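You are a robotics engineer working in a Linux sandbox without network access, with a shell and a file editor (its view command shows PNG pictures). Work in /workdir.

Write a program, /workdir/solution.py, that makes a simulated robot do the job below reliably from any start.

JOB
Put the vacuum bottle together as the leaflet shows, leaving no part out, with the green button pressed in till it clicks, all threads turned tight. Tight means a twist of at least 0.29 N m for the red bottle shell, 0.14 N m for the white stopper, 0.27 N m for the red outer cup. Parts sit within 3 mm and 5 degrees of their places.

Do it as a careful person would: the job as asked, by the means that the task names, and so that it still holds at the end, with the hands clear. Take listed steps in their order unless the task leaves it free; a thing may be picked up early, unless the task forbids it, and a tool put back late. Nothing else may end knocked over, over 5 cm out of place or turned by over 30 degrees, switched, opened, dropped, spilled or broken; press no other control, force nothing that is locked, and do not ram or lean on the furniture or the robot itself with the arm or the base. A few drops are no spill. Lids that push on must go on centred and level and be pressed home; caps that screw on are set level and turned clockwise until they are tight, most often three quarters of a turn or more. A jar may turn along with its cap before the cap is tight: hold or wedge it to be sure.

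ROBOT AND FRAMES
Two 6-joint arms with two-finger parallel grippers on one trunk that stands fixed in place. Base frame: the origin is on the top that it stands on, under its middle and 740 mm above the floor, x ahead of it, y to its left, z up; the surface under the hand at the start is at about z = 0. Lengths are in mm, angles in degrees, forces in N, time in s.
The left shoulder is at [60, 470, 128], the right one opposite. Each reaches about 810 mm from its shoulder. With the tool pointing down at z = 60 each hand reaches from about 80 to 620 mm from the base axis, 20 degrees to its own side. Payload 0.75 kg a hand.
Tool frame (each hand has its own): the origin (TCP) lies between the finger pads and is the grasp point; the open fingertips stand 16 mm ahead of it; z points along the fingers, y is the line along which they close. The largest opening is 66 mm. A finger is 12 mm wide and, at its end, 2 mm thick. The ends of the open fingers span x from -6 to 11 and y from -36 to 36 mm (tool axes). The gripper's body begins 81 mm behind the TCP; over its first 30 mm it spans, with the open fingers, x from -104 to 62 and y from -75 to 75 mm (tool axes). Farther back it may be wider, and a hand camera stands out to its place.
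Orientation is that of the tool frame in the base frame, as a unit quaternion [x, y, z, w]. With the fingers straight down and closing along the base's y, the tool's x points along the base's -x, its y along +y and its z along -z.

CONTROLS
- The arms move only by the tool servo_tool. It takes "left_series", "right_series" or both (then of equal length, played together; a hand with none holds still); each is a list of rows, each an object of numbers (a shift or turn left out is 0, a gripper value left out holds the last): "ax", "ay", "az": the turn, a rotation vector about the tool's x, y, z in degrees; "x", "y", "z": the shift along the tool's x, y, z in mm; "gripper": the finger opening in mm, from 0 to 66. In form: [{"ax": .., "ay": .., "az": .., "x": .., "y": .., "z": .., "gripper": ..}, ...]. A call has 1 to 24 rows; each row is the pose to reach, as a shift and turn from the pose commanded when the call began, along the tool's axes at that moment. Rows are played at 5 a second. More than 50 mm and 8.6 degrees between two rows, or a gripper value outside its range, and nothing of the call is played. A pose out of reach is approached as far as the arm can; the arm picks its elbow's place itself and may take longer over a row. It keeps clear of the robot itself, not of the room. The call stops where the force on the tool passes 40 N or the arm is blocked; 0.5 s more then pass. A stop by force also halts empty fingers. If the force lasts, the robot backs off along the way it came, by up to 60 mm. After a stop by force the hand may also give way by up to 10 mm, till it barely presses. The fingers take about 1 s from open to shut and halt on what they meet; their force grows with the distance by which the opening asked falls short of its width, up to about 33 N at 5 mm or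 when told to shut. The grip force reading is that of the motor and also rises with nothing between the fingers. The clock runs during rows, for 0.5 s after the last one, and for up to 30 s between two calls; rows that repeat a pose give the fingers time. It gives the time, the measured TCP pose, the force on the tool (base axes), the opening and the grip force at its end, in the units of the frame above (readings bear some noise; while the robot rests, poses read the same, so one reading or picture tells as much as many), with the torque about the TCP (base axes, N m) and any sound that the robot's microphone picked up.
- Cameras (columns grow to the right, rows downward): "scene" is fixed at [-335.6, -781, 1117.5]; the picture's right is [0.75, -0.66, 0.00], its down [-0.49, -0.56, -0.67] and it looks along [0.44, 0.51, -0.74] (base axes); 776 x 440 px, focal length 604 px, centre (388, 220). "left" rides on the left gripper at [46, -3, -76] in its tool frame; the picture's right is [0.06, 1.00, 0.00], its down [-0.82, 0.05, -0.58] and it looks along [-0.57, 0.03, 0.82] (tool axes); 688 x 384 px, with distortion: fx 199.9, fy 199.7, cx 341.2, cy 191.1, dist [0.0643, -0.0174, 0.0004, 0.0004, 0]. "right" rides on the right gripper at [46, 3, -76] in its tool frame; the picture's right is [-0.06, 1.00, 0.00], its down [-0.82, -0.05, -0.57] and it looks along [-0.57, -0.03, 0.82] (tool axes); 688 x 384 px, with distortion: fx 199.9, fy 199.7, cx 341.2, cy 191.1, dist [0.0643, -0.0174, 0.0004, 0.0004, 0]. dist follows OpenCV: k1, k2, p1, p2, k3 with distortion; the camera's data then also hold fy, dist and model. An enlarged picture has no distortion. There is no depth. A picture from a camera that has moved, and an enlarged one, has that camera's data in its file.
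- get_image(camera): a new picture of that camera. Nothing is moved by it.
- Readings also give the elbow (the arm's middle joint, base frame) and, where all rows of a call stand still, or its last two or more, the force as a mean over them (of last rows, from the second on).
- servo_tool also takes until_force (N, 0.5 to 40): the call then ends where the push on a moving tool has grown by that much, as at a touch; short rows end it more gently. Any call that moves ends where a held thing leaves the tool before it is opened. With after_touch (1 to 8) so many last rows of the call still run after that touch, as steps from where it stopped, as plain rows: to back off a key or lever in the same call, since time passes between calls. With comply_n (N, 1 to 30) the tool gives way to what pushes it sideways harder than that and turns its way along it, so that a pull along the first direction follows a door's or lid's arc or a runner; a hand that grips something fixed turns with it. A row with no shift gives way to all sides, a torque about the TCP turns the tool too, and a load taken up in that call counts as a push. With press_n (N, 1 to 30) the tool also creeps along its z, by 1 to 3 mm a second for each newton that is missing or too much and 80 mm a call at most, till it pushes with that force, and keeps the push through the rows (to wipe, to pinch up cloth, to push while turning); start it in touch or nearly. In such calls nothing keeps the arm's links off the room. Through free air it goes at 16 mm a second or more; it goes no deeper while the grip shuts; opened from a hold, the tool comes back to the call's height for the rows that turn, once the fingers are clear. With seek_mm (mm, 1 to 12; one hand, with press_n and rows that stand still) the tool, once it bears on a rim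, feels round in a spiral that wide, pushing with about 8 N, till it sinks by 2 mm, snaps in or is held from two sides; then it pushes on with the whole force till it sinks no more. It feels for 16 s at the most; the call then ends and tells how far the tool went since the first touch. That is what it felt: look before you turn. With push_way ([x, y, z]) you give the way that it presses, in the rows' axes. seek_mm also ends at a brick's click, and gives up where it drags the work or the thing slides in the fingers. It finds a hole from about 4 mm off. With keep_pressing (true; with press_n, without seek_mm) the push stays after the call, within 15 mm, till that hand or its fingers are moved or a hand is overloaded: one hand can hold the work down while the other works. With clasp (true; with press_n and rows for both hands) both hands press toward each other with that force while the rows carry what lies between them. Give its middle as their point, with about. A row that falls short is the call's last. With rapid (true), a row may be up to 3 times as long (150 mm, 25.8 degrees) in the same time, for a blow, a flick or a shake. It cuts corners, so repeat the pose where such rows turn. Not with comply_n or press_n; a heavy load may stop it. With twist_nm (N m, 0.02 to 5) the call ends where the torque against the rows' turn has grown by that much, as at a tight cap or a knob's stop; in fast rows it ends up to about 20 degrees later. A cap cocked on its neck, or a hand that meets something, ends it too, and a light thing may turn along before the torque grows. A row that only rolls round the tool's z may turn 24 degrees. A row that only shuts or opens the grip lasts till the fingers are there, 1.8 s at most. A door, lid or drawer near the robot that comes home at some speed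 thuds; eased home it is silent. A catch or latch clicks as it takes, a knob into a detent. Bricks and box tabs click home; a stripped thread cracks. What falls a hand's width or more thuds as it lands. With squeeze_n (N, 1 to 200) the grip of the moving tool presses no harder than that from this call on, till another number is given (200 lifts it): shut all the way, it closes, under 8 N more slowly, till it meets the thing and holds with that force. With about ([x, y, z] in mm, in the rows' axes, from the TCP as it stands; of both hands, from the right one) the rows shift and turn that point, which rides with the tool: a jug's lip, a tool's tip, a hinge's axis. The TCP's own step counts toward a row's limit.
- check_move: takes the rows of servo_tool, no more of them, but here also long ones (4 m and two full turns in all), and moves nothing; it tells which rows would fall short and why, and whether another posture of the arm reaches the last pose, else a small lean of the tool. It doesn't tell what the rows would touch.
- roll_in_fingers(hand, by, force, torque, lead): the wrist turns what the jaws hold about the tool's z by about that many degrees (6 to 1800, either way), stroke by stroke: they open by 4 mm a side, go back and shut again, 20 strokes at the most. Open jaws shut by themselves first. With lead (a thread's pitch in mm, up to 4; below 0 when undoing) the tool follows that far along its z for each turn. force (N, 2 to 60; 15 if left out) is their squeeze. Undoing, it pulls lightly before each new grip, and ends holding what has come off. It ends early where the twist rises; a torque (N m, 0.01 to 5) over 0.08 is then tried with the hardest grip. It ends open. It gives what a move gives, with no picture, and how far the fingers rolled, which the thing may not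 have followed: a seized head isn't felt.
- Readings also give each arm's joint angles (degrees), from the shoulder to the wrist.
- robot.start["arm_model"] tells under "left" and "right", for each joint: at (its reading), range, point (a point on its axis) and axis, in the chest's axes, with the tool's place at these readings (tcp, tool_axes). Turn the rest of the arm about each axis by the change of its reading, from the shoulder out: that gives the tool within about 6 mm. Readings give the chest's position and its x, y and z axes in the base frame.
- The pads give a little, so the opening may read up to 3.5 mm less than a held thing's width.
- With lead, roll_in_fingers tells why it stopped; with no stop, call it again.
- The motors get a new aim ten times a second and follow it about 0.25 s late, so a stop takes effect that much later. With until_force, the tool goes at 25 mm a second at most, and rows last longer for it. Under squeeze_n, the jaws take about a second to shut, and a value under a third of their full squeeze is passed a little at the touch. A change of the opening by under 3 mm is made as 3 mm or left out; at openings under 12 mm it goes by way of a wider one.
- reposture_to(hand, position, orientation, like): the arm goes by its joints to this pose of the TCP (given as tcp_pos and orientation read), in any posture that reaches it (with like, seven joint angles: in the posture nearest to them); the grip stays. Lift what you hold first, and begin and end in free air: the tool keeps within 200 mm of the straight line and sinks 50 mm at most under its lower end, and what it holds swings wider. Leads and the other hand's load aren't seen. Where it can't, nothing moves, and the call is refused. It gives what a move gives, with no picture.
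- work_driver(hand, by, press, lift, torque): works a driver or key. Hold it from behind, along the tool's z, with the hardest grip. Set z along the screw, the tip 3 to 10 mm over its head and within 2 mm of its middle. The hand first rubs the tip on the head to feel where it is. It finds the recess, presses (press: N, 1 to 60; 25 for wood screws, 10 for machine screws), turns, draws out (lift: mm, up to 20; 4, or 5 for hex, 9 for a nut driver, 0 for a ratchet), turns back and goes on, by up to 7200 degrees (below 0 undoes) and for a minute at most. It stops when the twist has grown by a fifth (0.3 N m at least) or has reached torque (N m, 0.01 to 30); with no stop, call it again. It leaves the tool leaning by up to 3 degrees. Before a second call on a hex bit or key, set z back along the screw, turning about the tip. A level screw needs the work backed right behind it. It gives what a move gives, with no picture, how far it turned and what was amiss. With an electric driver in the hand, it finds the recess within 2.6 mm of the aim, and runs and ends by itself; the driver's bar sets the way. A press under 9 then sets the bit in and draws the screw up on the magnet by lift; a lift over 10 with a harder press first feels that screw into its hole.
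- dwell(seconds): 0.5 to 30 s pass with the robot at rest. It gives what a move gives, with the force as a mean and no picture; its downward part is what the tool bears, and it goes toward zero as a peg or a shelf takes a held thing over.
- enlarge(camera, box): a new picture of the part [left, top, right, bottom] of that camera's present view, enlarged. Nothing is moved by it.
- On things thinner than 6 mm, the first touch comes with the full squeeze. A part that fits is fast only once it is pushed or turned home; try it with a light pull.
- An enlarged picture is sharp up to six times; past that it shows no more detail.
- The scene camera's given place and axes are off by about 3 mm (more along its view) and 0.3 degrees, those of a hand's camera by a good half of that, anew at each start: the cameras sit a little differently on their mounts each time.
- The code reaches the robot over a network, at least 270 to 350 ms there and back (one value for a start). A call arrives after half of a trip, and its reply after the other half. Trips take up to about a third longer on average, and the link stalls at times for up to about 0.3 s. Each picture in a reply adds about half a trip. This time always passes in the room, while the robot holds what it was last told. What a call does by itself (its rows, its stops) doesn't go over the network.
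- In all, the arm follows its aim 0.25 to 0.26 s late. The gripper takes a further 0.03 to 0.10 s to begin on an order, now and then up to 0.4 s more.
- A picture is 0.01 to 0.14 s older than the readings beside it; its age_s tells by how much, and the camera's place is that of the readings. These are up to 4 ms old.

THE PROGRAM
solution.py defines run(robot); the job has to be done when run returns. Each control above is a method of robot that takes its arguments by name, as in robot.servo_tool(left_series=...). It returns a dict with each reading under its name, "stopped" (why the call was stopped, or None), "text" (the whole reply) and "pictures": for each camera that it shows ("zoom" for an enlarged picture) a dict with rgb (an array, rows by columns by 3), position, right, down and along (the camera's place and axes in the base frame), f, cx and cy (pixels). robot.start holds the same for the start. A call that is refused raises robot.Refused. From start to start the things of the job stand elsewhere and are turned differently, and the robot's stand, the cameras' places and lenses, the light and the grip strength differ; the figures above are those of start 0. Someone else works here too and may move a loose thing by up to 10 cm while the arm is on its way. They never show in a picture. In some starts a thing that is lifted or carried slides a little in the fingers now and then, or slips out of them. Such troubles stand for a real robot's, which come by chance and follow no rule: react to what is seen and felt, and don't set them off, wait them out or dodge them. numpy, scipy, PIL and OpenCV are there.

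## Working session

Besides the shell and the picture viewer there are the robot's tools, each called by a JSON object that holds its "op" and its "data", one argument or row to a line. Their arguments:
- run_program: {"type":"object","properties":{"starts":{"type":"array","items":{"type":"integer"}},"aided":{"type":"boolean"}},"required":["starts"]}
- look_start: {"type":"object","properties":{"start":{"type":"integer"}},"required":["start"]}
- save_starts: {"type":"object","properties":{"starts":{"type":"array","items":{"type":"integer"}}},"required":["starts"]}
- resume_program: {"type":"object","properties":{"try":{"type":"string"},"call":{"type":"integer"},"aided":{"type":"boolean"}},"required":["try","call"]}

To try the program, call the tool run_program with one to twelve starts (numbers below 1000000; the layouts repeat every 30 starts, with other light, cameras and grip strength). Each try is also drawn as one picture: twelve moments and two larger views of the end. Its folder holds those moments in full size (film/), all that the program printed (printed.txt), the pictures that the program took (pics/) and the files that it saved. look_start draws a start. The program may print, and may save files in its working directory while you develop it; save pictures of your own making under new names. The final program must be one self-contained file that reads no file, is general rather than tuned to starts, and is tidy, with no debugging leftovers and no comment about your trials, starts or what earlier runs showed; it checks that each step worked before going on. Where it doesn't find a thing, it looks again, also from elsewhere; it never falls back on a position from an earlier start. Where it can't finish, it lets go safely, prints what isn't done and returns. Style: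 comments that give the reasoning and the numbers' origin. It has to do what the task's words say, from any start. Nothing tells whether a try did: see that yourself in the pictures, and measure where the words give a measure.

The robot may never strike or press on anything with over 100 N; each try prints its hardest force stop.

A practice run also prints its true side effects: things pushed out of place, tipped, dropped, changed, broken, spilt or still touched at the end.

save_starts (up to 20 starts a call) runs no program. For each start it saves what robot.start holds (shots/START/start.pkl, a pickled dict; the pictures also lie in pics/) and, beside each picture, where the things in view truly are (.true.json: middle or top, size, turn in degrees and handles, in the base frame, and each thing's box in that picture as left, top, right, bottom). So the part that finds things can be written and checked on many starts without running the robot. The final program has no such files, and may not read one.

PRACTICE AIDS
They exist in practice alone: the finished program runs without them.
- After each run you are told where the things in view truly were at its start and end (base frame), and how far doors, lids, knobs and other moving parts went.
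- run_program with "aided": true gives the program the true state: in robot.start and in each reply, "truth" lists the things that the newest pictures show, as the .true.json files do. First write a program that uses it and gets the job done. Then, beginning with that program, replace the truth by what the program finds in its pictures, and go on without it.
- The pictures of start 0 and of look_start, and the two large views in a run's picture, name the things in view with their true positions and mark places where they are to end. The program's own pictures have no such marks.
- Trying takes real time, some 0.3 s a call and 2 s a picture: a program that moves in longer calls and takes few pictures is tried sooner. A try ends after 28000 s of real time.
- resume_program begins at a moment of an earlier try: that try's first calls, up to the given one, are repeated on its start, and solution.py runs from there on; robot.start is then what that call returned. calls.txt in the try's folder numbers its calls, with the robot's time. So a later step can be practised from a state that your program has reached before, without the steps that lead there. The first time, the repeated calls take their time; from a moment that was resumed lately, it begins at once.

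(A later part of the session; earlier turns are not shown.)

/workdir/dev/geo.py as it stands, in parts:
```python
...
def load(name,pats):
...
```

```bash
cd /workdir && cat src/68_search.py src/70_eyes.py src/80_job.py
```

```text
# ---------------------------------------------------------------------------------------------
# Finding things whose place is unknown: colour proposes, and a fit of the edges decides.

TABLE_LOW, TABLE_HIGH = np.array([-400, -660]), np.array([330, 590])  # in the board's frame


def floor_grid(low, high, step):
    xs, ys = (np.arange(a, b, step) for a, b in zip(low, high))
    return np.stack(np.meshgrid(xs, ys, [0.], indexing='ij'), -1)[:, :, 0]


def white_balance(view, pose):
    """The gain that makes the brown in front of the robot, which is the board, look like WOOD."""
    pixels = view.project(carry(inverse(pose), floor_grid((180, -500), (540, 550), 6))).reshape(-1, 2)
    colours = view.rgb[view.cells(pixels[view.contains(pixels)])].astype(float)
    brown = colours[(unit(colours) @ unit(WOOD) > np.cos(6.5 * DEG)) & (length(colours) > 50)]
    return WOOD / np.median(brown, 0) if len(brown) > 50 else np.ones(3)


def board_place(view, pose):
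    """Where a rectangle of the board's size covers the most wood and the least table."""
    grid = floor_grid((0, -800), (750, 900), 5) + EZ * BOARD_TOP
    cover = cv2.blur(view.evidence('wood', view.project(carry(inverse(pose), grid))),
                     (2 * BOARD_HALF[::-1] // 5).tolist(), borderType=cv2.BORDER_CONSTANT)
    return grid[np.unravel_index(cover.argmax(), cover.shape)] * [1, 1, 0]


def at_rest(name, tilt, heading=0):
    """A part's pose on the level z = 0, tilted toward a heading, with its centre over the origin."""
    part = PARTS[name]
    pose = turn(EZ * heading) @ turn(EY * tilt) @ shift(-part.centre)
    return shift(-EZ * carry(pose, part.skin)[:, 2].min()) @ pose


def rests(name):
    """The ways in which a part can lie still, in groups of equal height."""
    if name == 'ring':
        return [[at_rest(name, 0, heading) for heading in ALL_ROUND]]
    groups = [[at_rest(name, 0)]]
    if name != 'foot':
        groups.append([at_rest(name, np.pi / 2, heading) for heading in ALL_ROUND])
    if name not in ('foot', 'gasket', 'bumper'):  # these rings are the same either way up
        groups.append([at_rest(name, np.pi)])
    return groups


class Sighting:
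    """A part fitted to a view, from a guess of how it rests."""

    def __init__(self, search, name, guess, doubt):
        view, part = search.view, PARTS[name]
        self.name, self.view, self.guess, self.doubt = name, view, guess, doubt
        rotation = np.kron(np.eye(2), search.into[:3, :3])
        self.match = Match(view, lambda pose: [(part, pose)], part.centre, search.into @ guess,
                           rotation @ doubt @ rotation.T, search.screens)
        self.pose = inverse(search.into) @ self.match.pose
        evidence = search.evidence(name, silhouette(view, part, self.match.pose)[0])
        self.tint = evidence.sum() / (len(evidence) + 3)
        self.score = self.match.quality + 0.4 * self.tint
        self.likely = self.match.quality > 0.42 and self.tint > 0.15 and self.match.share > 0.4

    def overlaps(self, name, pose):
        return min(clearance(carry(self.pose, PARTS[self.name].skin), [(PARTS[name], pose)]) + 2,
                   length(carry(self.pose, PARTS[self.name].centre) - carry(pose, PARTS[name].centre)) - 15) < 0


class Search:
    """Looks for parts in one view, among the pixels that nothing known accounts for."""

    def __init__(self, belief, view, sought):
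        self.view, self.board = view, belief.locate('board')
        self.into = inverse(belief.locate(view.camera))
        self.screens = belief.screens(view.camera, sought)
        rays = view.rays(np.mgrid[2:view.size[1]:4, 2:view.size[0]:4][::-1].reshape(2, -1).T)
        eye = inverse(self.into @ self.board)
        ways = (-eye[2, 3] / np.minimum(rays @ eye[2, :3], -1e-3))[:, None]
        spots = carry(eye, rays * ways)[:, :2]
        known = [piece for piece in self.screens if piece[0] is not NESTS] + [(LEAFLET, inverse(eye))]
        fresh = ((spots > TABLE_LOW) & (spots < TABLE_HIGH)).all(1) & unhidden(rays * ways, known)
        self.fresh = cv2.erode(np.uint8(fresh).reshape(len(range(2, view.size[1], 4)), -1), np.ones((3, 3)))

    def evidence(self, name, points):
        pixels = self.view.project(points)
        rows, columns = (np.minimum(cells // 4, size - 1) for cells, size in zip(self.view.cells(pixels), self.fresh.shape))
        evidence = self.view.evidence(PARTS[name].colour, pixels)
        return np.where(self.fresh[rows, columns], evidence, np.minimum(evidence, 0))

    def patches(self, name, height):
        """The middles of the two best patches of a part's colour, taken to lie at some height."""
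        grid = carry(self.board, floor_grid(TABLE_LOW, TABLE_HIGH, 4)) + EZ * height
        size = int(PARTS[name].radius / 2) | 1
        cover = cv2.blur(self.evidence(name, carry(self.into, grid)).clip(0), (size, size))
        cover = cv2.blur(cover, (size // 2 | 1,) * 2)
        for _ in range(3 if PARTS[name].colour in ('red', 'orange', 'yellow', 'green') else 5):
            best = np.unravel_index(cover.argmax(), cover.shape)
            if cover[best] < 0.08:
                return
            yield grid[best] * [1, 1, 0]
            cover[length(grid - grid[best]) < 1.2 * PARTS[name].reach + 10] = 0

    def slide(self, name, pose):
        """Slides a pose over the table to where it covers the most of its colour: (cover, share, pose)."""
        part = PARTS[name]
        points, area = silhouette(self.view, part, self.into @ pose)
        offset, cover = np.zeros(3), 0
        for step in (part.reach / 5, part.reach / 18):
            offsets = offset + floor_grid((-4, -4), (5, 5), 1).reshape(-1, 3) * step
            covers = self.evidence(name, points + (offsets @ self.into[:3, :3].T)[:, None]).sum(1)
            offset, cover = offsets[covers.argmax()], covers.max()
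        return cover * area, cover / (len(points) + 1), shift(offset) @ pose

    def bedded(self, name, pose):
        """Sets a pose down along the line of sight, and tells how far from level it may rest."""
        part = PARTS[name]
        low = carry(inverse(self.board) @ pose, part.skin)
        low = low[low[:, 2] < low[:, 2].min() + 9] * [1, 1, 0] + EZ * (BOARD_TOP + 2)
        inside = (BOARD_HALF - abs(low[:, :2])).min(1)
        uneven = inside.min() < 3 and inside.max() > -10 or NESTS.distance(low).min() < 3
        sight = carry(pose, part.centre) - inverse(self.into)[:3, 3]
        drop = BOARD_TOP if inside.max() < 0 else 2 * (inside.min() < 0)
        tilt = 12 if uneven else 0.4 if abs(pose[2, 2]) > 0.9 else 4
        play = 3 + part.reach / 10
        return (shift(sight * drop / abs(sight[2])) @ pose,
                spread((play, play, 3.5 if uneven else tilt / 4 + 0.4), (tilt, tilt, 10)))

    def on_table(self, name):
        """The likely sightings of a loose part, one for each patch of its colour."""
        found = []
        for group in rests(name):
            for spot in self.patches(name, BOARD_TOP + carry(group[0], PARTS[name].centre)[2]):
                tries = [self.slide(name, shift(spot + EZ * BOARD_TOP) @ pose) for pose in group]
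                for _, share, pose in sorted(tries, key=lambda t: -t[0])[:3]:
                    if share > 0.15:
                        found.append(Sighting(self, name, *self.bedded(name, pose)))
        kept = []
        for sighting in sorted(found, key=lambda s: -s.match.merit):
            if sighting.likely and not any(sighting.overlaps(name, k.pose) for k in kept):
                kept.append(sighting)
        return kept
# ---------------------------------------------------------------------------------------------
# Looking.

class Eyes:
    def __init__(self, arms, belief):
        self.arms, self.belief = arms, belief
        self.lenses = {camera: View(camera + ' camera', picture)
                       for camera, picture in arms.robot.start['pictures'].items()}

    def picture(self, camera, points=None, magnify=6):
        """A picture without distortion that frames some points of the room, or the whole view."""
        lens = self.lenses[camera]
        middle, half = lens.size / 2, lens.size / 2
        if points is not None:
            pixels = np.clip(lens.project(carry(inverse(self.belief.locate(lens.camera)), points)), 0, lens.size)
            half = half * np.clip(((np.ptp(pixels, axis=0) * 1.1 + 14) / lens.size).max(), 1 / magnify, 1)
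            middle = np.clip((pixels.min(0) + pixels.max(0)) / 2, half, lens.size - half)
        frame = np.round(np.r_[middle - half, middle + half]).astype(int).tolist()
        picture = self.arms.call('enlarge', camera=camera, box=frame)['pictures']['zoom']
        if camera in SIDES:
            self.belief.read_camera(camera, picture)
        return View(lens.camera, picture)

    def skin(self, *names):
        return skin_of([(PARTS[name], self.belief.locate(name)) for name in names])

    def trusted(self, view, name, match):
        return match.quality > (0.4 if name in ('liner', 'shell') else 0.5) and match.surprise < 6 and match.share > 0.12

    def update(self, view, first=()):
        """Fits all that should show in a view, the large things first. Returns the fits that were taken in."""
        belief = self.belief
        into = inverse(belief.locate(view.camera))
        sizes = {}
        for name in PARTS:
            if belief.knows(name):
                centre = carry(into, belief.centre(name))
                if view.contains(view.project(centre), -view.focal * PARTS[name].reach / length(centre)):
                    sizes[name] = PARTS[name].reach / length(centre) + 10 * (name in first)
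        names = [side for side in SIDES if view.camera == side + ' camera'] + ['board']
        taken = {}
        for name in names + sorted(sizes, key=sizes.get, reverse=True):
            match = belief.match(view, name)
            if self.trusted(view, name, match):
                belief.accept(view, name, match)
                taken[name] = match
        return taken

    def look(self, camera, points=None, magnify=6):
        return self.update(self.picture(camera, points, magnify))
# ---------------------------------------------------------------------------------------------
# The job.

PARKED = {'left': np.array([-5, -35, 120, 0, 85, 0]) * DEG, 'right': np.array([-40, -35, 120, 0, 85, 0]) * DEG}
TIGHT = {'shell': 0.29, 'stopper': 0.14, 'outer cup': 0.27}


class Job:
    def __init__(self, robot):
        self.belief = Belief(robot.start)
        self.arms = Arms(robot, self.belief)
        self.eyes = Eyes(self.arms, self.belief)
        self.planner = Planner(self.belief)
        self.stack = ['foot']

    def go(self, side, joints, opening=None, held=None):
        stations = self.planner.route(side, joints, opening or self.belief.opening[side], held)
        if stations is None:
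            raise Setback('no free way')
        self.arms.travel(side, stations, 0.8 if held else 1, opening=opening)

    def park(self, side):
        if abs(self.belief.true_joints(side) - PARKED[side]).max() > 8 * DEG:
            self.go(side, PARKED[side])

    def seat(self, name):
        """Where a part belongs; the ring's eye points to the right, as in the leaflet's top view."""
        return shift(self.belief.locate('foot')[:3, 3] + EZ * PARTS[name].seat) @ turn(-EZ * np.pi / 2)

    def entry(self, name):
        """How far above its seat a part meets the top of the stack."""
        return max(PARTS[n].seat + PARTS[n].height for n in self.stack) - PARTS[name].seat

    def release_height(self, name):
        return {'bumper': 112, 'gasket': 17.6, 'button': 2}.get(name, 0)

    def plan(self, name):
        best = (np.inf,)
        source = self.belief.locate(name)
        target = shift(EZ * self.release_height(name)) @ self.seat(name)
        rise = self.entry(name) - self.release_height(name) + 20
        grip = GRIPS[name]
        for side, tilt in itertools.product(SIDES, (0, 15, -15, 30, -30, 45, -45, 60, -60, 75, -75, 90, -90)):
            for reverse in (False, True) if any(grip.offset) else (False,):
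                cost = (tilt / 30) ** 2 + 2 * (name in TIGHT and tilt != 0)
                base = grip.pose(tilt * DEG, reverse)
                azimuths = [0] if name == 'ring' else ALL_ROUND
                if cost < best[0]:
                    more, grasp = self.planner.best_station(side, name, base, grip.opening, source, 40, azimuths)
                    cost += more
                if cost < best[0]:
                    cost += self.planner.best_station(side, name, base, grip.width + 6, target, rise, azimuths)[0]
                if cost < best[0]:
                    best = (cost, side, grip, grasp, tilt)
        log('PLAN', name, best[0], best[1:2], best[4:])
        return best

    def reach(self, name, side, grip, grasp):
        """Brings the open fingers round a part, with a look from afar and one from close by."""
        belief, arms = self.belief, self.arms
        self.park(other(side))
        self.go(side, joints_for(side, belief.locate(name) @ grasp @ shift(-EZ * BACK_OFF)), grip.opening)
        self.eyes.look(side)
        depth = max(0, 16 - carry(inverse(grasp), PARTS[name].skin)[:, 2].min())
        near = shift(-EZ * min(BACK_OFF, depth + 6))
        arms.line(side, belief.locate(name) @ grasp @ near)
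        if name not in self.eyes.look(side, np.r_[self.eyes.skin(name), carry(belief.locate(side), FINGERTIP[None])], 2):
            raise Setback('not seen')
        arms.settle(side, belief.locate(name) @ grasp @ near, tolerance=1, slack=3)
        arms.line(side, belief.locate(name) @ grasp, 8)
        arms.settle(side, belief.locate(name) @ grasp, tolerance=1, slack=1.2)

    def seize(self, name, side, grip):
        width = self.arms.grip(side, *np.arange(grip.opening, grip.shut, -3.1), grip.shut)
        log('GRIP', name, width)
        if not grip.width - 5 < width < grip.width + 3:
            raise Setback('the fingers did not close on it')
        self.belief.attach(name, side)
        self.belief.loosen(name, spread(1.5, 2))

    def pick(self, name, side, grip, grasp):
        self.reach(name, side, grip, grasp)
        self.seize(name, side, grip)
        self.arms.line(side, shift(EZ * 40) @ self.belief.locate(side), 8)
        self.eyes.look(side, self.eyes.skin(name), 2)

    def aligned(self, side, name, target, hand=None):
        """The hand's pose, near its present one, that puts the held part on the target's axis."""
        hand = self.belief.locate(side) if hand is None else hand
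        part = hand @ self.belief.relative(name, side)
        if name == 'ring':
            return target @ inverse(part) @ hand
        return shift(target[:3, 3] - part[:3, 3]) @ swing(part[:3, 2], target[:3, 2], part[:3, 3]) @ hand

    def bring(self, name, side, grip):
        belief = self.belief
        base = inverse(belief.relative(name, side))
        target = shift(EZ * self.release_height(name)) @ self.seat(name)
        rise = self.entry(name) - self.release_height(name) + 20
        cost, grasp = self.planner.best_station(side, name, base, grip.width + 6, target, rise, [0] if name == 'ring' else ALL_ROUND)
        log('HOVER', name, cost)
        self.go(side, joints_for(side, shift(EZ * rise) @ target @ grasp), held=name)
        belief.loosen(name, spread(1, 1.5))
        self.eyes.look(side)
        self.eyes.look('scene', self.eyes.skin(name, *self.stack))

    def hover(self, name, side, height):
        belief, arms = self.belief, self.arms
        for turn_number in range(4):
            goal = self.aligned(side, name, shift(EZ * height) @ self.seat(name))
            point = belief.relative(name, side)[:3, 3]
            miss = twist_between(belief.locate(side), goal, point)
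            log('MISS', miss[:3], miss[3:] / DEG, 'sd', np.sqrt(np.diag(belief.doubt(name, 'foot')))[:3])
            arms.settle(side, goal, point, slack=2.5)
            if turn_number and length(miss[:2]) < 1:
                break
            self.eyes.look(side, self.eyes.skin(name, *self.stack), 3)

    def height(self, name):
        return self.belief.locate(name)[2, 3] - self.seat(name)[2, 3]

    def lower(self, name, side, height, force=0):
        goal = self.aligned(side, name, shift(EZ * height) @ self.seat(name))
        path = self.arms.straight(side, goal, 4)
        path += path[-1:] * 2
        self.arms.follow(side, path, np.r_[np.zeros(len(path) - 2), force / 2, force], learn=False)
        log('LOWER', name, 'to', float(height), 'F', force, 'got', self.belief.locate(name)[:3, 3] - self.seat(name)[:3, 3])
        return self.height(name)

    def let_go(self, name, side, grip):
        belief = self.belief
        self.arms.follow(side, [belief.true_joints(side)], learn=False)
        self.arms.grip(side, grip.width + 3, grip.width + 6, grip.width + 10)
        belief.attach(name, 'foot')
        belief.loosen(name, spread(1.5, 2))
        belief.loosen('foot', spread((2, 2, 0), 0))
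        self.arms.line(side, belief.locate(side) @ shift(-EZ * BACK_OFF))
        if name not in self.stack:
            self.stack.append(name)

    def bear_down(self, side, pose, most, home):
        """Pushes the hand straight down from a pose, harder whenever it sticks, until it bears with
        the most force. Returns how far it sank; home is how far it is meant to."""
        arms, force, sunk = self.arms, 4, pose[2, 3] - self.belief.locate(side)[2, 3]
        while True:
            goal = shift(-EZ * (sunk + np.clip(home - sunk, 0, 3))) @ pose
            if arms.follow(side, [joints_for(side, goal)] * 2, force, learn=False):
                raise Setback('the push was stopped')
            before, sunk = sunk, pose[2, 3] - self.belief.locate(side)[2, 3]
            log('PUSH', force, 'sunk', sunk, 'off', (self.belief.locate(side) - pose)[:2, 3], 'F', arms.reply[side + '_force'])
            if sunk > home + 6 or force >= most and sunk - before < 0.7:
                return sunk
            if sunk - before < 1.5:
                force = min(most, force + 6)

    def press(self, name, opening, most):
        belief, arms = self.belief, self.arms
        best = (np.inf,)
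        for side, tilt in itertools.product(SIDES, (0, 15, -15, 30, -30, 45, -45)):
            cost = (tilt / 20) ** 2
            if cost < best[0]:
                more, grasp = self.planner.best_station(side, name, pressing_pose(EZ * PARTS[name].height, tilt * DEG), opening,
                                                        self.seat(name), self.height(name) + 30, ALL_ROUND)
                if cost + more < best[0]:
                    best = (cost + more, side, grasp, tilt)
        log('PRESS', name, best[0], best[1], best[3])
        _, side, grasp, _ = best

        def above(gap):
            return shift(belief.locate(name)[:3, 3] + EZ * gap) @ turn(-EZ * np.pi / 2) @ grasp

        self.park(other(side))
        self.go(side, joints_for(side, above(30)), opening)
        self.eyes.look(side)
        arms.line(side, above(5), 6)
        self.eyes.look(side, self.eyes.skin(name), 3)
        arms.settle(side, above(4), slack=2.5)
        start = above(0)
        arms.line(side, start, 3, learn=False)
        sunk = self.bear_down(side, start, most, self.height(name))
        arms.follow(side, [belief.true_joints(side)], learn=False)
        arms.line(side, shift(EZ * 30) @ start, 6)
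        belief.put(name, shift(-EZ * sunk) @ belief.relative(name, 'foot'), spread((1, 1, 3), 3), 'foot')
        self.eyes.look(side, self.eyes.skin(name), 3)

    def take_from_above(self, name):
        """Grips a part on the stack with the tool along its axis and the wrist wound back."""
        belief, grip = self.belief, GRIPS[name]
        side = min(SIDES, key=lambda s: length(belief.centre('foot') - SHOULDER[s]))
        belief.assume(name, 'foot', shift(belief.relative(name, 'foot')[:3, 3]) @ self.levelled(belief.relative(name, 'foot')), spread(50, 1))
        part = belief.locate(name)
        spin = joints_for(side, part @ grip.pose(0))[5]
        grasp = turn(EZ * (spin + 160 * DEG)) @ grip.pose(0)
        self.reach(name, side, grip, grasp)
        self.seize(name, side, grip)
        return side

    def levelled(self, pose):
        return swing(pose[:3, 2], EZ) @ shift(-pose[:3, 3]) @ pose

    def install(self, name):
        _, side, grip, grasp, _ = self.plan(name)
        self.pick(name, side, grip, grasp)
        self.bring(name, side, grip)
        for gate in GATES[name]:
            self.hover(name, side, gate + 5)
            self.lower(name, side, max(0, gate - 6))
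        self.lower(name, side, self.release_height(name), 3)
        self.let_go(name, side, grip)
        self.eyes.look(side, self.eyes.skin(*self.stack), 2)
        self.eyes.look('scene', self.eyes.skin(*self.stack))


GATES = {'cushion': [12], 'liner': [14], 'gasket': [21.6], 'shell': [155, 14], 'bumper': [172], 'ring': [34],
         'strainer': [34], 'stopper': [20], 'button': [5], 'inner cup': [38], 'outer cup': [58]}


def run(robot):
    job = Job(robot)
    experiment(job)
```

```bash
cd /workdir && cat dev/x3.py dev/hooks.py dev/det0.py dev/col.py dev/lib.py dev/build.py dev/resume.py dev/seed.py /tmp/t.py; ls runs; ls shots/0 shots/0/pics
```

```text
def tr(job, *names):
    job.eyes.picture('scene', job.eyes.skin('foot', *names))
    return [(n, Dev.fresh[TRUE_NAMES[n]]['centre'], Dev.fresh[TRUE_NAMES[n]]['yaw'], Dev.fresh[TRUE_NAMES[n]]['tilt']) for n in ('foot',) + names if TRUE_NAMES[n] in Dev.fresh]
def fetch(job, name):
    _, side, grip, grasp, _ = job.plan(name)
    job.pick(name, side, grip, grasp)
    log('INHAND', twist_between(inverse(grasp), job.belief.relative(name, side), PARTS[name].centre) / np.repeat([1, DEG], 3))
    job.bring(name, side, grip)
    return side, grip

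def strokes(job, name, force, count, step=20, limit=0.5):
    b, a = job.belief, job.arms
    for k in range(count):
        side = job.take_from_above(name)
        hand0 = b.locate(side); axis = b.locate(name)[:3, 3]; total = 0; hard = 0
        while total < 320 and hard < 8:
            st_ = 6 if hard else step
            drop = shift(EZ * (b.locate(side)[2, 3] - hand0[2, 3] - .2))
            path = [joints_for(side, drop @ turn(-EZ * (total + st_ * f) * DEG, axis) @ hand0) for f in (.25, .5, .75, 1)]
            total += st_
            st = a.follow(side, path, force, learn=False)
            hard += bool(hard or a.twist(side) > .2)
            log('TURN', total, 'h', job.height(name), 'M', a.twist(side), 'lag', (a.aim[side] - b.joints[side])[5] / DEG, 'F', a.reply[side + '_force'], st or '', tr(job, name) if total % 80 == 0 or hard else '')
            if st: break
        job.let_go(name, side, GRIPS[name])
        if hard: break


def experiment(job):
    job.belief.put('button', shift(EZ * 193), spread(.3, .3), 'foot')
    name = 'inner cup'
    side, grip = fetch(job, name)
    job.hover(name, side, 44)
    job.hover(name, side, 34)
    checkpoint(job, 'innerover')
    job.lower(name, side, 22)
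    job.lower(name, side, 8)
    log(tr(job, name))
    job.lower(name, side, 0, 4)
    log(tr(job, name))
    job.let_go(name, side, grip)
    job.eyes.look(side)
    log(tr(job, name))
    job.eyes.look('scene', job.eyes.skin(name, 'ring'))
    checkpoint(job, 'outer')
    name = 'outer cup'
    GRIPS[name] = Grip(59, 35, 62)
    side, grip = fetch(job, name)
    job.hover(name, side, 66)
    checkpoint(job, 'outerover')
    job.lower(name, side, 50)
    job.lower(name, side, 22)
    job.eyes.look(side)
    job.lower(name, side, 10)
    log(tr(job, name))
    job.lower(name, side, 3, 4)
    log(tr(job, name))
    job.let_go(name, side, grip)
    job.eyes.look(side)
    job.park(side)
    log(tr(job, name))
    job.eyes.look('scene', job.eyes.skin(name, 'ring'))
    checkpoint(job, 'screw')
    strokes(job, name, 5, 4)
    job.park('left')
    log(tr(job, name, 'ring', 'shell'))
    job.eyes.look('scene', job.eyes.skin(name, 'ring'))
# ======================= development hooks =======================
import pickle, time, json, base64, zlib
np.set_printoptions(precision=2, suppress=True, linewidth=220)
TRUE_NAMES = dict(zip(PARTS, ['bottle foot','orange cushion','bottle liner','white gasket','red bottle shell','grey bumper ring','yellow carrying ring','tea strainer','white stopper','green pouring button','cream inner cup','red outer cup']))
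class Dev:
    f = None; calls = 0; data = []; truth = {}; fresh = {}; t = 0; marks = []; snap = True
def log(*a):
    if Dev.f is None: Dev.f = open('log.txt', 'w', buffering=1)
    print(f'[{Dev.calls} {Dev.t:.0f}s]', *[f'{x:.2f}' if isinstance(x, float) else x for x in a], file=Dev.f)
def _wrap(cls, name):
    def deco(fn):
        old = getattr(cls, name)
        setattr(cls, name, lambda self, *a, **k: fn(old, self, *a, **k))
    return deco
@_wrap(Arms, 'call')
def _(old, self, control, **k):
    try: r = old(self, control, **k)
    except Exception as e:
        Dev.calls += 1; log('REFUSED', control, e); raise
    Dev.calls += 1; Dev.t = r.get('time', Dev.t)
    if 'truth' in r and r.get('pictures'):
        Dev.fresh = {t['name']: t for t in r['truth']}; Dev.truth.update(Dev.fresh)
    Dev.data.append(dict(n=Dev.calls, control=control, args=k, aim=dict(self.aim), q=dict(self.belief.joints), err=self.belief.offsets.copy(),
                         r={a: b for a, b in r.items() if a != 'pictures'}))
    extra = [l for l in r['text'].split('\n') if not l.startswith(('left', 'right', 'chest', 'time')) and l.strip()]
    if control != 'enlarge':
        side = k.get('hand') or ('left' if 'left_series' in k else 'right')
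        log('  .', control[:5], side[0], len(k.get(side + '_series', [])), 'tcp', self.belief.locate(side)[:3, 3].round(1), 'lag', (self.aim[side] - self.belief.joints[side]) / DEG,
            'F', r[side + '_force'], 'M', r[side + '_wrist_torque'], 'w', r[side + '_width'], r[side + '_finger_force'], r['stopped'] or '', ' | '.join(extra)[:400])
    return r
def true_error(belief, name):
    t = Dev.fresh.get(TRUE_NAMES.get(name))
    if not t or not belief.knows(name): return ''
    T = belief.locate(name); c = carry(T, PARTS[name].middle if name == 'ring' else PARTS[name].centre)
    return f"err{(c - t['centre']).round(1)} tilt {angle_between(T[:3, 2], EZ) / DEG:.1f}/{t['tilt']}"
@_wrap(Belief, 'match')
def _(old, self, view, name, *a, **k):
    m = old(self, view, name, *a, **k); m.name = name; m.taken = False
    if m.quality:
        m.jump = twist_between(self.relative(name, view.camera), m.pose, self.pivot(name)); Dev.marks.append(m)
    return m
@_wrap(Belief, 'accept')
def _(old, self, view, name, m):
    m.taken = True; old(self, view, name, m)
def draw(view, marks, path):
    im = np.ascontiguousarray(cv2.resize((255 * (view.rgb / 255.) ** .75).astype(np.uint8), None, fx=1.25, fy=1.25, interpolation=cv2.INTER_CUBIC)[..., ::-1])
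    for m in marks:
        for u, s in zip(view.project(m.edges.points), m.support):
            cv2.circle(im, tuple((((u + .5) * 1.25 - .5) * 16).astype(int)), 13, ((255, 255, 0) if s > .4 else (255, 90, 0)) if m.taken else (255, 0, 255), -1, cv2.LINE_AA, 4)
    cv2.putText(im, path.split('.')[0], (4, 16), 0, .55, (0, 255, 255), 1, cv2.LINE_AA)
    cv2.imwrite(path, im, [cv2.IMWRITE_JPEG_QUALITY, 88])
def state_of(b):
    return dict(offsets=b.offsets.copy(), covariance=b.covariance.copy(), joints=dict(b.joints), opening=dict(b.opening), bodies={n: (o.parent, o.pose) for n, o in b.bodies.items()})
def restore(b, s):
    b.offsets, b.covariance, b.joints, b.opening = s['offsets'].copy(), s['covariance'].copy(), dict(s['joints']), dict(s['opening'])
    for n, (p, T) in s['bodies'].items(): b.bodies[n].parent, b.bodies[n].pose = p, T
@_wrap(Eyes, 'update')
def _(old, self, view, *a, **k):
    Dev.marks = []
    if Dev.snap: pickle.dump(dict(state=state_of(self.belief), camera=view.camera, truth=Dev.fresh), open(f's{Dev.calls:03d}.pkl', 'wb'))
    out = old(self, view, *a, **k)
    log('LOOK', view.camera, f'f{view.focal:.0f}')
    for m in Dev.marks:
        log('     ', '+' if m.taken else '-', f'{m.name:10s} q{m.quality:.2f} vis{m.share:.2f} n{len(m.edges)} sur{m.surprise:.1f} jump', m.jump[:3].round(1), (m.jump[3:] / DEG).round(1), true_error(self.belief, m.name))
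    for side in SIDES:
        if view.camera.startswith(side): log('      joints', self.belief.offsets[self.belief.errors[side]] / DEG)
    draw(view, Dev.marks, f'v{Dev.calls:03d}.jpg')
    return out
def true_pose(name):
    t = Dev.truth[TRUE_NAMES[name]]; P = PARTS[name]
    T = turn(EZ * t['yaw'] * DEG) @ turn(EY * (t['tilt'] * DEG if t['tilt'] in (90, 180) else 0))
    return shift(np.array(t['centre'])) @ T @ shift(-(P.middle if name == 'ring' else P.centre))
def checkpoint(job, tag):
    a = job.arms
    pickle.dump(dict(state=state_of(job.belief), mounts=job.belief.mounts, aim=a.aim, bias=a.bias, adrift=a.adrift, calls=Dev.calls, truth=Dev.truth,
                     lenses={c: (v.focal, v.centre, v.size) for c, v in job.eyes.lenses.items()},
                     job={k: v for k, v in vars(job).items() if k not in ('belief', 'arms', 'eyes', 'planner')}), open(f'ck_{tag}.pkl', 'wb'))
    log('CHECKPOINT', tag)
def resumed(robot):
    c = pickle.loads(zlib.decompress(base64.b64decode(RESUME)))
    robot.start['pictures'] = {k: dict(rgb=np.zeros((s[1], s[0], 3), np.uint8), f=f, cx=m[0] + .5, cy=m[1] + .5, position=[0, 0, 0], right=EX, down=EY, along=EZ) for k, (f, m, s) in c['lenses'].items()}
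    for side in SIDES:
        q = c['state']['joints'][side]
        robot.start.setdefault(side + '_joint angles', list(np.insert(q / DEG * READING_SIGN[side], 2, 0))); robot.start.setdefault(side + '_tcp_pos', tool_pose(side, q)[:3, 3]); robot.start.setdefault(side + '_width', 0)
    job = Job(robot); a = job.arms
    restore(job.belief, c['state']); job.belief.mounts = c['mounts']; a.aim, a.bias, a.adrift = c['aim'], c['bias'], c['adrift']
    vars(job).update(c['job']); Dev.calls = c['calls']; Dev.truth = c['truth']
    return job
_run = run
def run(robot):
    if 'truth' in robot.start: Dev.truth = {t['name']: t for t in robot.start['truth']}
    t0 = time.process_time()
    try: experiment(resumed(robot)) if 'RESUME' in globals() else _run(robot)
    except Exception:
        import traceback; log(traceback.format_exc()); print(traceback.format_exc()[-200:])
    finally:
        log('END cpu', time.process_time() - t0); pickle.dump(Dev.data, open('data.pkl', 'wb'))
import sys; sys.path.insert(0,'/workdir/dev')
from col import *
def report(b,found):
    out=[]
    for s in sorted(found,key=lambda s:-s.score):
        if b.knows(s.name) or any(s.overlaps(n,b.locate(n)) for n in PARTS if b.knows(n)): continue
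        b.put(s.name,s.pose,s.doubt);t=Dev.truth.get(TRUE_NAMES[s.name])
        if not t: out.append(f'{s.name}?');continue
        e=carry(s.pose,PARTS[s.name].middle if s.name=='ring' else PARTS[s.name].centre)-t['centre'];tilt=angle_between(s.pose[:3,2],EZ)/DEG
        if length(e)>9 or abs(tilt-t['tilt'])>14: out.append(f"BAD {s.name} e{length(e):.0f} t{tilt:.0f}/{t['tilt']} q{s.match.quality:.2f} c{s.tint:.2f} v{s.match.share:.1f}")
    return out
if __name__=='__main__':
  for k in map(int,sys.argv[1:]):
    t0=time.process_time()
    st=pickle.load(open(f'/workdir/shots/{k}/start.pkl','rb'));b=Belief(st);Dev.truth=truth_of(k)
    v=View('scene camera',st['pictures']['scene']);C=b.locate(v.camera);v.gain=white_balance(v,C)
    b.put('board',shift(board_place(v,C)),spread((8,8,.3),(.05,.05,1)));p0=b.locate('board')[:3,3]
    m=b.match(v,'board');b.accept(v,'board',m)
    S=Search(b,v,[]);found=[s for n in PARTS for s in S.on_table(n)]
    out=report(b,found)
    miss=[]
    for n in PARTS:
        if not b.knows(n) and TRUE_NAMES[n] in Dev.truth:
            b.put(n,true_pose(n),spread(1,1));sh,ti=b.tint(v,n);b.forget(n)
            if sh>.5: miss.append(f'{n}({sh:.1f},{ti:.1f})')
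    print(k,'board',(p0-Dev.truth['bottle work board']['centre'])[:2],f'q{m.quality:.2f}',sum(map(b.knows,PARTS)),'found',out,'missed',miss,f'{time.process_time()-t0:.0f}s')
import sys; sys.path.insert(0,'/workdir/dev')
from lib import *
def truth_of(s):
    T={}
    for c in('scene','left','right'):
        for t in json.load(open(f'/workdir/shots/{s%30}/pics/000_{c}.true.json'))['things']: T[t['name']]=t
    return T
def seeded(s):
    st=pickle.load(open(f'/workdir/shots/{s}/start.pkl','rb'));b=Belief(st);Dev.truth=truth_of(s);Dev.fresh=Dev.truth
    c=Dev.truth['bottle work board']['centre'];b.put('board',shift([c[0],c[1],0]),spread(.3,.02))
    for n in PARTS:
        if TRUE_NAMES[n] in Dev.truth: b.put(n,true_pose(n),spread(.5,.1))
    return b,View('scene camera',st['pictures']['scene'])
def labels(b,v,step=1):
    ys,xs=np.mgrid[0:v.size[1]:step,0:v.size[0]:step];rays=v.rays(np.c_[xs.ravel(),ys.ravel()]);into=inverse(b.locate(v.camera))
    B=b.locate('board')
    items=[('table',Shape(box((-430,370),(-680,600),(-9,0)),step=500),into@B),('wood',Shape(BOARD.solids[0],step=300),into@B),('x',LEAFLET,into@B),('x',CLOTH,into@B)]
    items+=[(n,PARTS[n],into@b.locate(n)) for n in PARTS if b.knows(n)]+[('x',s,p) for s,p in b.screens(v.camera,list(PARTS))]
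    W=np.array([s.pierce(inverse(p)[:3,3],rays@p[:3,:3]) for _,s,p in items]);k=W.argmin(0);names=np.array([i[0] for i in items])[k];names[~np.isfinite(W.min(0))]='x'
    return names.reshape(xs.shape)
def collect(b,v,step,er):
    L=labels(b,v,step);img=v.log[::step,::step];out={}
    for n in set(L.ravel())-{'x'}:
        m=cv2.erode(np.uint8(L==n),np.ones((er,er),np.uint8))>0
        if m.sum()>5: out[n]=img[m][np.random.permutation(m.sum())[:600]]
    return out
if __name__=='__main__':
    R=[]
    for s in range(30):
        b,v=seeded(s)
        for n in ['board','shell','foot','cushion','bumper','outer cup']:
            if b.knows(n):
                m=b.match(v,n)
                if m.quality>.5: b.accept(v,n,m)
        R.append((f'shot{s}','scene',collect(b,v,1,3)))
    for r in ('10','12_12','12_7','14_7','14_12','15','18','22','23','26','27'):
        fs=sorted(glob.glob(rundir(r)+'/s[0-9]*.pkl'))
        for f in fs[4::3]:
            try: b,v=snapshot(r,int(os.path.basename(f)[1:4]))
            except Exception as e: continue
            R.append((r+f[-8:-4],v.camera,collect(b,v,3,5)))
    pickle.dump(R,open('/tmp/col.pkl','wb'))
import sys,glob,pickle,json,os
os.environ['OPENBLAS_NUM_THREADS']='1'
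from PIL import Image
src='\n\n'.join(open(f).read() for f in sorted(glob.glob('/workdir/src/*.py')))+'\n'+open('/workdir/dev/hooks.py').read()
open('/tmp/libsrc.py','w').write(src);exec(compile(src,'/tmp/libsrc.py','exec'))
Dev.f=sys.stdout;Dev.snap=False
def rundir(k):
    k=str(k);n,_,s=k.partition('_');return sorted(glob.glob(f'/workdir/runs/{int(n):03d}_start{s or "*"}'))[0]
def load_pic(d,n,kind='zoom'):
    calls=[x['n'] for x in pickle.load(open(d+'/data.pkl','rb')) if x['control']=='enlarge'];fs=sorted(glob.glob(d+'/pics/*_zoom.png'),key=lambda f:int(os.path.basename(f).split('_')[0]))
    f=fs[len(fs)-len(calls)+calls.index(n)];j=json.load(open(f[:-3]+'json'));j['rgb']=np.array(Image.open(f).convert('RGB'));return j
_B=None
def snapshot(k,n):
    global _B
    d=rundir(k);s=pickle.load(open(f'{d}/s{n:03d}.pkl','rb'))
    b=Belief(pickle.load(open('/workdir/shots/0/start.pkl','rb')) if _B is None else _B)
    if _B is None: _B=pickle.load(open('/workdir/shots/0/start.pkl','rb'))
    restore(b,s['state']);Dev.fresh=s['truth'];Dev.truth.update(s['truth'])
    return b,View(s['camera'],load_pic(d,n))
def crop(view,pieces,size=760,dots=True,gamma=.7):
    e=Edges(view,pieces,[]);lo,hi=e.pixels.min(0)-12,e.pixels.max(0)+12;c=(lo+hi)/2;s=size/(hi-lo).max();W=int(min(size,(hi-lo)[0]*s+20))
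    M=np.array([[s,0,W/2-s*c[0]],[0,s,size/2-s*c[1]]])
    im=cv2.warpAffine((255*(view.rgb/255.)**gamma).astype(np.uint8),M,(W,size),flags=cv2.INTER_CUBIC)
    if dots:
        for u in (e.pixels-c)*s+[W/2,size/2]: cv2.circle(im,tuple((u*16).astype(int)),14,(0,255,255),-1,cv2.LINE_AA,4)
    return im
def row(ims,out='/tmp/a.png'): cv2.imwrite(out,np.hstack(ims)[...,::-1])
"""build.py [final | extra files...]: joins src/*.py (and the dev hooks) into solution.py"""
import sys, glob
parts = [open(f).read().strip('\n') for f in sorted(glob.glob('/workdir/src/*.py'))]
if sys.argv[1:] != ['final']:
    parts += [open(f).read() for f in sys.argv[1:] if 'late' not in f] + [open('/workdir/dev/hooks.py').read()] + [open(f).read() for f in sys.argv[1:] if 'late' in f]
if sys.argv[1:] == ['final']:
    parts = ['\n'.join(l for l in p.split('\n') if not l.lstrip().startswith('log(')) for p in parts]
text = '\n\n\n'.join(parts) + '\n'
compile(text, 'solution.py', 'exec')
open('/workdir/solution.py', 'w').write(text)
print(text.count('\n'), 'lines')
"""resume.py RUN TAG: writes /tmp/late_resume.py with that checkpoint"""
import sys,glob,zlib,base64,pickle
n,_,s=sys.argv[1].partition('_');d=sorted(glob.glob(f'/workdir/runs/{int(n):03d}_start{s or "*"}'))[0]
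raw=open(f'{d}/ck_{sys.argv[2]}.pkl','rb').read()
open('/tmp/late_resume.py','w').write('RESUME = %r\n'%base64.b64encode(zlib.compress(raw)).decode())
print(d,'call',pickle.loads(raw)['calls'])
def seed(job):
    b = job.belief
    for side in SIDES: job.arms.anchor(side)
    c = Dev.truth['bottle work board']['centre']
    b.put('board', shift([c[0], c[1], 0]), spread((1, 1, .2), (.02, .02, .1)))
    for side in SIDES: job.arms.travel(side, [PARKED[side]])
    job.eyes.look('scene')
    for name in PARTS:
        t = Dev.truth.get(TRUE_NAMES[name])
        if t: b.put(name, true_pose(name), spread((2, 2, .6), (.3, .3, 2) if t['tilt'] in (0, 90, 180) else 12))
    b.put('foot', true_pose('foot'), spread((2, 2, .2), .05))
    for dy in (-290, 0, 290):
        job.eyes.look('scene', np.array([[x, c[1] + dy + y, 30] for x in (200, 540) for y in (-150, 150)]))
import sys; sys.path.insert(0,'/workdir/dev')
from det0 import *
ims=[]
for k in map(int,sys.argv[1:]):
    st=pickle.load(open(f'/workdir/shots/{k}/start.pkl','rb'));b=Belief(st);Dev.truth=truth_of(k)
    v=View('scene camera',st['pictures']['scene']);C=b.locate(v.camera);v.gain=white_balance(v,C)
    b.put('board',shift(board_place(v,C)),spread((8,8,.3),(.05,.05,1)));b.accept(v,'board',b.match(v,'board'))
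    S=Search(b,v,[]);found=[s for n in PARTS for s in S.on_table(n)]
    im=(255*(v.rgb/255.)**.7);m=cv2.resize(S.fresh,None,fx=4,fy=4,interpolation=0)[:440,:776];im[m==0]=im[m==0]*[1,.7,1.2];im=np.ascontiguousarray(cv2.resize(im.clip(0,255).astype(np.uint8),None,fx=2,fy=2))
    for s in sorted(found,key=lambda s:-s.score):
        if b.knows(s.name) or any(s.overlaps(n,b.locate(n)) for n in PARTS if b.knows(n)): continue
        b.put(s.name,s.pose,s.doubt)
        for u in s.match.edges.pixels: cv2.circle(im,tuple((u*2+.5).astype(int)),1,(0,255,255),-1)
        cv2.putText(im,s.name[:5],tuple((s.match.edges.pixels.max(0)*2).astype(int)),0,.5,(255,255,0),1)
    ims.append(im[100:880,330:1330])
cv2.imwrite('/tmp/a.png',np.vstack([np.hstack(ims[:2]),np.hstack(ims[2:])])[...,::-1])
003_start0
004_start12
005_start12
006_start10
006_start22
006_start25
007_start13
007_start22
008_start7
009_start13
010_start12
011_start12
012_start12
012_start7
013_start12
014_start12
014_start7
015_start12
016_start7
017_start7
018_start7
019_start7
020_start7
021_start7
022_start7
023_start7
024_start7
025_start7
026_start7
027_start7
shots/0:
pics
start.pkl

shots/0/pics:
000_left.json
000_left.png
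000_left.true.json
000_right.json
000_right.png
000_right.true.json
000_scene.json
000_scene.png
000_scene.true.json
```

```bash
cd /workdir && python3 - <<'E'
import json
for s in range(30):
    T={}
    for c in('scene','left','right'):
        for t in json.load(open(f'shots/{s}/pics/000_{c}.true.json'))['things']: T[t['name']]=t
    if s==0:
        for n,t in T.items(): print(n,{k:v for k,v in t.items() if k not in('name','box')})
    b=T['bottle work board']['centre']
    cl=[t for n,t in T.items() if 'cloth' in n]
    bt=T.get('green pouring button')
    if cl:
        c=cl[0];import numpy as np
        co=np.array(c.get('corners',[[0,0,0]]))-[b[0],b[1],0]
        print(s,'cloth',np.round(np.array(c['centre'])-[b[0],b[1],0]),co.min(0).round(),co.max(0).round(),'button',np.round(np.array(bt['centre'])-[b[0],b[1],0]) if bt else None)
    else: print(s,'no cloth', np.round(np.array(bt['centre'])-[b[0],b[1],0]) if bt else None)
E
```

```text
orange cushion {'centre': [301.0, 72.0, 20.0], 'size': [58.0, 58.0, 24.0], 'yaw': 68.0, 'tilt': 0, 'foot_top_z': [8.0, 32.0]}
bottle liner {'centre': [442.0, -216.0, 81.0], 'size': [70.0, 70.0, 145.0], 'yaw': 105.0, 'tilt': 0, 'foot_top_z': [8.0, 153.0]}
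white gasket {'centre': [197.0, -400.0, 14.0], 'size': [42.0, 42.0, 11.0], 'yaw': -178.0, 'tilt': 0, 'foot_top_z': [8.0, 19.0]}
grey bumper ring {'centre': [418.0, -330.0, 23.0], 'size': [96.0, 96.0, 30.0], 'yaw': -90.0, 'tilt': 0, 'foot_top_z': [8.0, 38.0]}
yellow carrying ring {'centre': [348.0, 329.0, 12.0], 'size': [92.0, 62.0, 8.0], 'yaw': 74.0, 'tilt': 0, 'foot_top_z': [8.0, 16.0]}
tea strainer {'centre': [452.0, -37.0, 30.0], 'size': [32.0, 32.0, 43.0], 'yaw': -147.0, 'tilt': 0, 'foot_top_z': [8.0, 51.0]}
cream inner cup {'centre': [458.0, 30.0, 30.0], 'size': [48.0, 48.0, 44.0], 'yaw': -90.0, 'tilt': 0, 'foot_top_z': [8.0, 52.0]}
red bottle shell {'centre': [427.0, 138.0, 51.0], 'size': [86.0, 86.0, 172.0], 'yaw': 0.0, 'tilt': 90, 'foot_top_z': [8.0, 94.0]}
white stopper {'centre': [231.0, 284.0, 23.0], 'size': [40.0, 40.0, 29.0], 'yaw': 32.0, 'tilt': 0, 'foot_top_z': [8.0, 37.0]}
green pouring button {'centre': [293.0, -393.0, 15.0], 'size': [18.0, 18.0, 14.0], 'yaw': -80.0, 'tilt': 0, 'foot_top_z': [8.0, 23.0]}
red outer cup {'centre': [547.0, -416.0, 41.0], 'size': [59.0, 59.0, 65.0], 'yaw': 175.0, 'tilt': 0, 'foot_top_z': [8.0, 73.0]}
bottle foot {'centre': [308.0, -40.0, 18.0], 'size': [96.0, 96.0, 20.0], 'yaw': -90.0, 'tilt': 0, 'foot_top_z': [8.0, 28.0]}
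bottle work board {'centre': [363.0, -40.0, 10.0], 'size': [900.0, 370.0, 20.0], 'yaw': -90.0, 'tilt': 0, 'foot_top_z': [0.0, 20.0]}
leaflet {'centre': [658.0, -47.0, 133.0], 'size': [420.0, 193.0, 265.0], 'yaw': -90.0, 'tilt': 0, 'foot_top_z': [0.0, 265.0]}Traceback (most recent call last):
  File "<stdin>", line 15, in <module>
NameError: name 'np' is not defined. Did you mean: 'n'?
```

View /workdir/start0/pics/000_scene.png

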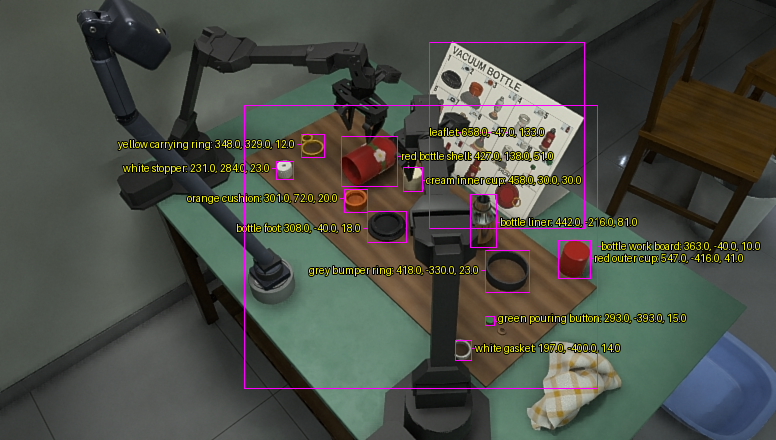

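```bash
cd /workdir && python3 - <<'E'
import json, numpy as np
for s in range(30):
    T={}
    for c in('scene','left','right'):
        for t in json.load(open(f'shots/{s}/pics/000_{c}.true.json'))['things']: T[t['name']]=t
    b=T['bottle work board']['centre']
    cl=[t for n,t in T.items() if 'cloth' in n]
    bt=T.get('green pouring button');o=[b[0],b[1],0]
    rel=lambda t: np.round(np.array(t['centre'])-o).astype(int).tolist() if t else None
    if cl:
        c=cl[0]
        co=np.array(c.get('corners',[[0,0,0]]))-o
        print(s,'cloth',rel(c),co.min(0).round(),co.max(0).round(),'button',rel(bt), 'gasket',rel(T.get('white gasket')))
    else: print(s,'no cloth', rel(bt), rel(T.get('white gasket')))
E
python3 dev/mont.py 2>&1 | head -3; cat dev/mont.py dev/fake.py dev/lay.py
```

```text
0 no cloth [-70, -353, 15] [-166, -360, 14]
1 cloth [-56, -564, 26] [-161. -621.    1.] [  30. -532.   29.] button [-86, -388, 15] gasket [-153, -375, 14]
2 no cloth [-88, -364, 15] [-153, -344, 14]
3 no cloth [-67, -309, 15] [-157, -408, 14]
4 no cloth [-65, -385, 15] [-176, -282, 14]
5 no cloth [-70, -326, 15] [-139, -339, 14]
6 no cloth [-72, -404, 15] None
7 no cloth [-54, -395, 15] [-133, -328, 14]
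8 no cloth [-60, -448, 15] [-138, -304, 14]
9 cloth [-56, -564, 26] [-161. -621.    1.] [  30. -532.   29.] button [-69, -355, 15] gasket [-134, -370, 14]
10 no cloth [-73, -471, 9] [-147, -428, 14]
11 cloth [-56, -564, 26] [-161. -621.    1.] [  30. -532.   29.] button [-87, -389, 15] gasket [-90, -321, 14]
12 no cloth [-65, -385, 15] [-201, -263, 10]
13 no cloth [-72, -354, 15] [-170, -242, 14]
14 no cloth [-73, -436, 15] [-156, -331, 14]
15 no cloth [-69, -271, 15] [-90, -357, 14]
16 no cloth [-145, -231, 15] [-177, -307, 14]
17 cloth [-56, -564, 26] [-161. -621.    1.] [  30. -532.   29.] button [-62, -241, 15] gasket None
18 no cloth [-59, -425, 15] [-155, -415, 14]
19 no cloth [-72, -439, 15] [-140, -313, 14]
20 no cloth [-67, -443, 15] [-170, -249, 14]
21 no cloth [-64, -282, 15] None
22 no cloth [-74, -481, 7] [-153, -251, 14]
23 no cloth [-84, -376, 15] [-151, -373, 14]
24 no cloth [-75, -448, 15] [-138, -388, 14]
25 no cloth [-69, -278, 15] [-142, -267, 14]
26 no cloth [-74, -423, 15] [-144, -304, 14]
27 no cloth [-85, -258, 15] [-158, -424, 14]
28 cloth [-56, -564, 26] [-161. -621.    1.] [  30. -532.   29.] button [-53, -440, 15] gasket [-162, -251, 14]
29 cloth [-56, -564, 26] [-161. -621.    1.] [  30. -532.   29.] button [-74, -416, 15] gasket [-152, -236, 14]
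Traceback (most recent call last):
  File "/workdir/dev/mont.py", line 11, in <module>
    mont(sys.argv[4:],sys.argv[1],int(sys.argv[2]),float(sys.argv[3]))
import sys
from PIL import Image
def mont(files,out,cols=2,scale=1.0,rot=0):
    ims=[Image.open(f).convert('RGB').rotate(rot) for f in files]
    w=max(i.width for i in ims);h=max(i.height for i in ims)
    W=Image.new('RGB',(w*cols,h*((len(ims)+cols-1)//cols)))
    for i,m in enumerate(ims): W.paste(m,((i%cols)*w,(i//cols)*h))
    if scale!=1: W=W.resize((int(W.width*scale),int(W.height*scale)),Image.LANCZOS)
    W.save(out)
if __name__=='__main__':
    mont(sys.argv[4:],sys.argv[1],int(sys.argv[2]),float(sys.argv[3]))
"""A crude offline stand-in for the robot, only to shake out exceptions before a real try."""
import pickle,sys,json,os,numpy as np
sys.path.insert(0,'/workdir'); import solution as S
class Fake:
    Refused=KeyError
    def __init__(s,n):
        s.start=pickle.load(open(f'/workdir/shots/{n}/start.pkl','rb'));T={}
        for c in('scene','left','right'):
            j=json.load(open(f'/workdir/shots/{n}/pics/000_{c}.true.json'))
            for t in (j if isinstance(j,list) else j.get('things',j)): T[t['name']]=t
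        s.start['truth']=list(T.values());s.q=dict(S.Belief(s.start).joints);s.w={h:66 for h in S.SIDES}
        s.m={h:S.inverse(S.tool_pose(h,s.q[h]))@S.camera_pose(s.start['pictures'][h]) for h in S.SIDES}
    def reply(s):
        r=dict(s.start,pictures={},stopped=None,text='')
        for h in S.SIDES:
            r[h+'_joint angles']=list(np.insert(s.q[h]/S.DEG*S.READING_SIGN[h],2,0));r[h+'_tcp_pos']=S.tool_pose(h,s.q[h])[:3,3];r[h+'_width']=s.w[h]
        return r
    def reposture_to(s,**k): return s.reply()
    def dwell(s,**k): return s.reply()
    def servo_tool(s,**k):
        for h in S.SIDES:
            if h+'_series' in k:
                rows=k[h+'_series'];assert len(rows)<=24
                A=np.array([[r.get(x,0) for x in('x','y','z','ax','ay','az')] for r in [{}]+rows])
                r=rows[-1];s.q[h]=S.joints_for(h,S.tool_pose(h,s.q[h])@S.shift(A[-1,:3])@S.turn(A[-1,3:]*S.DEG));s.w[h]=r.get('gripper',s.w[h]) or 30
        return s.reply()
    def enlarge(s,camera,box):
        p=dict(s.start['pictures'][camera])
        if camera!='scene':
            T=S.tool_pose(camera,s.q[camera])@s.m[camera];p.update(position=T[:3,3],right=T[:3,0],down=T[:3,1],along=T[:3,2],rgb=p['rgb']*0)
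        return dict(pictures={'zoom':p},text='',truth=s.start['truth'])
os.makedirs('/tmp/fake',exist_ok=True);os.chdir('/tmp/fake')
old=S.Eyes.look
S.Eyes.look=lambda self,*a,**k:{**dict.fromkeys(S.PARTS),**old(self,*a,**k)}
S.run(Fake(int(sys.argv[1])))
import json,sys
for s in map(int,sys.argv[1:]):
    T={}
    for c in('scene','left','right'):
        j=json.load(open(f'/workdir/shots/{s%30}/pics/000_{c}.true.json'))
        for t in (j if isinstance(j,list) else j.get('things',j)): T[t['name']]=t
    print(s,' '.join(f"{n.split()[-1] if 'ring' not in n.split()[-1] and 'cup' not in n else n.split()[1]}({t['centre'][0]:.0f},{t['centre'][1]:.0f},{t['centre'][2]:.0f}"+(f" t{t['tilt']} y{t['yaw']:.0f}" if t['tilt'] or 'carry' in n else '')+")" for n,t in T.items() if n not in('leaflet','yellow teacloth','bottle work board')))
```

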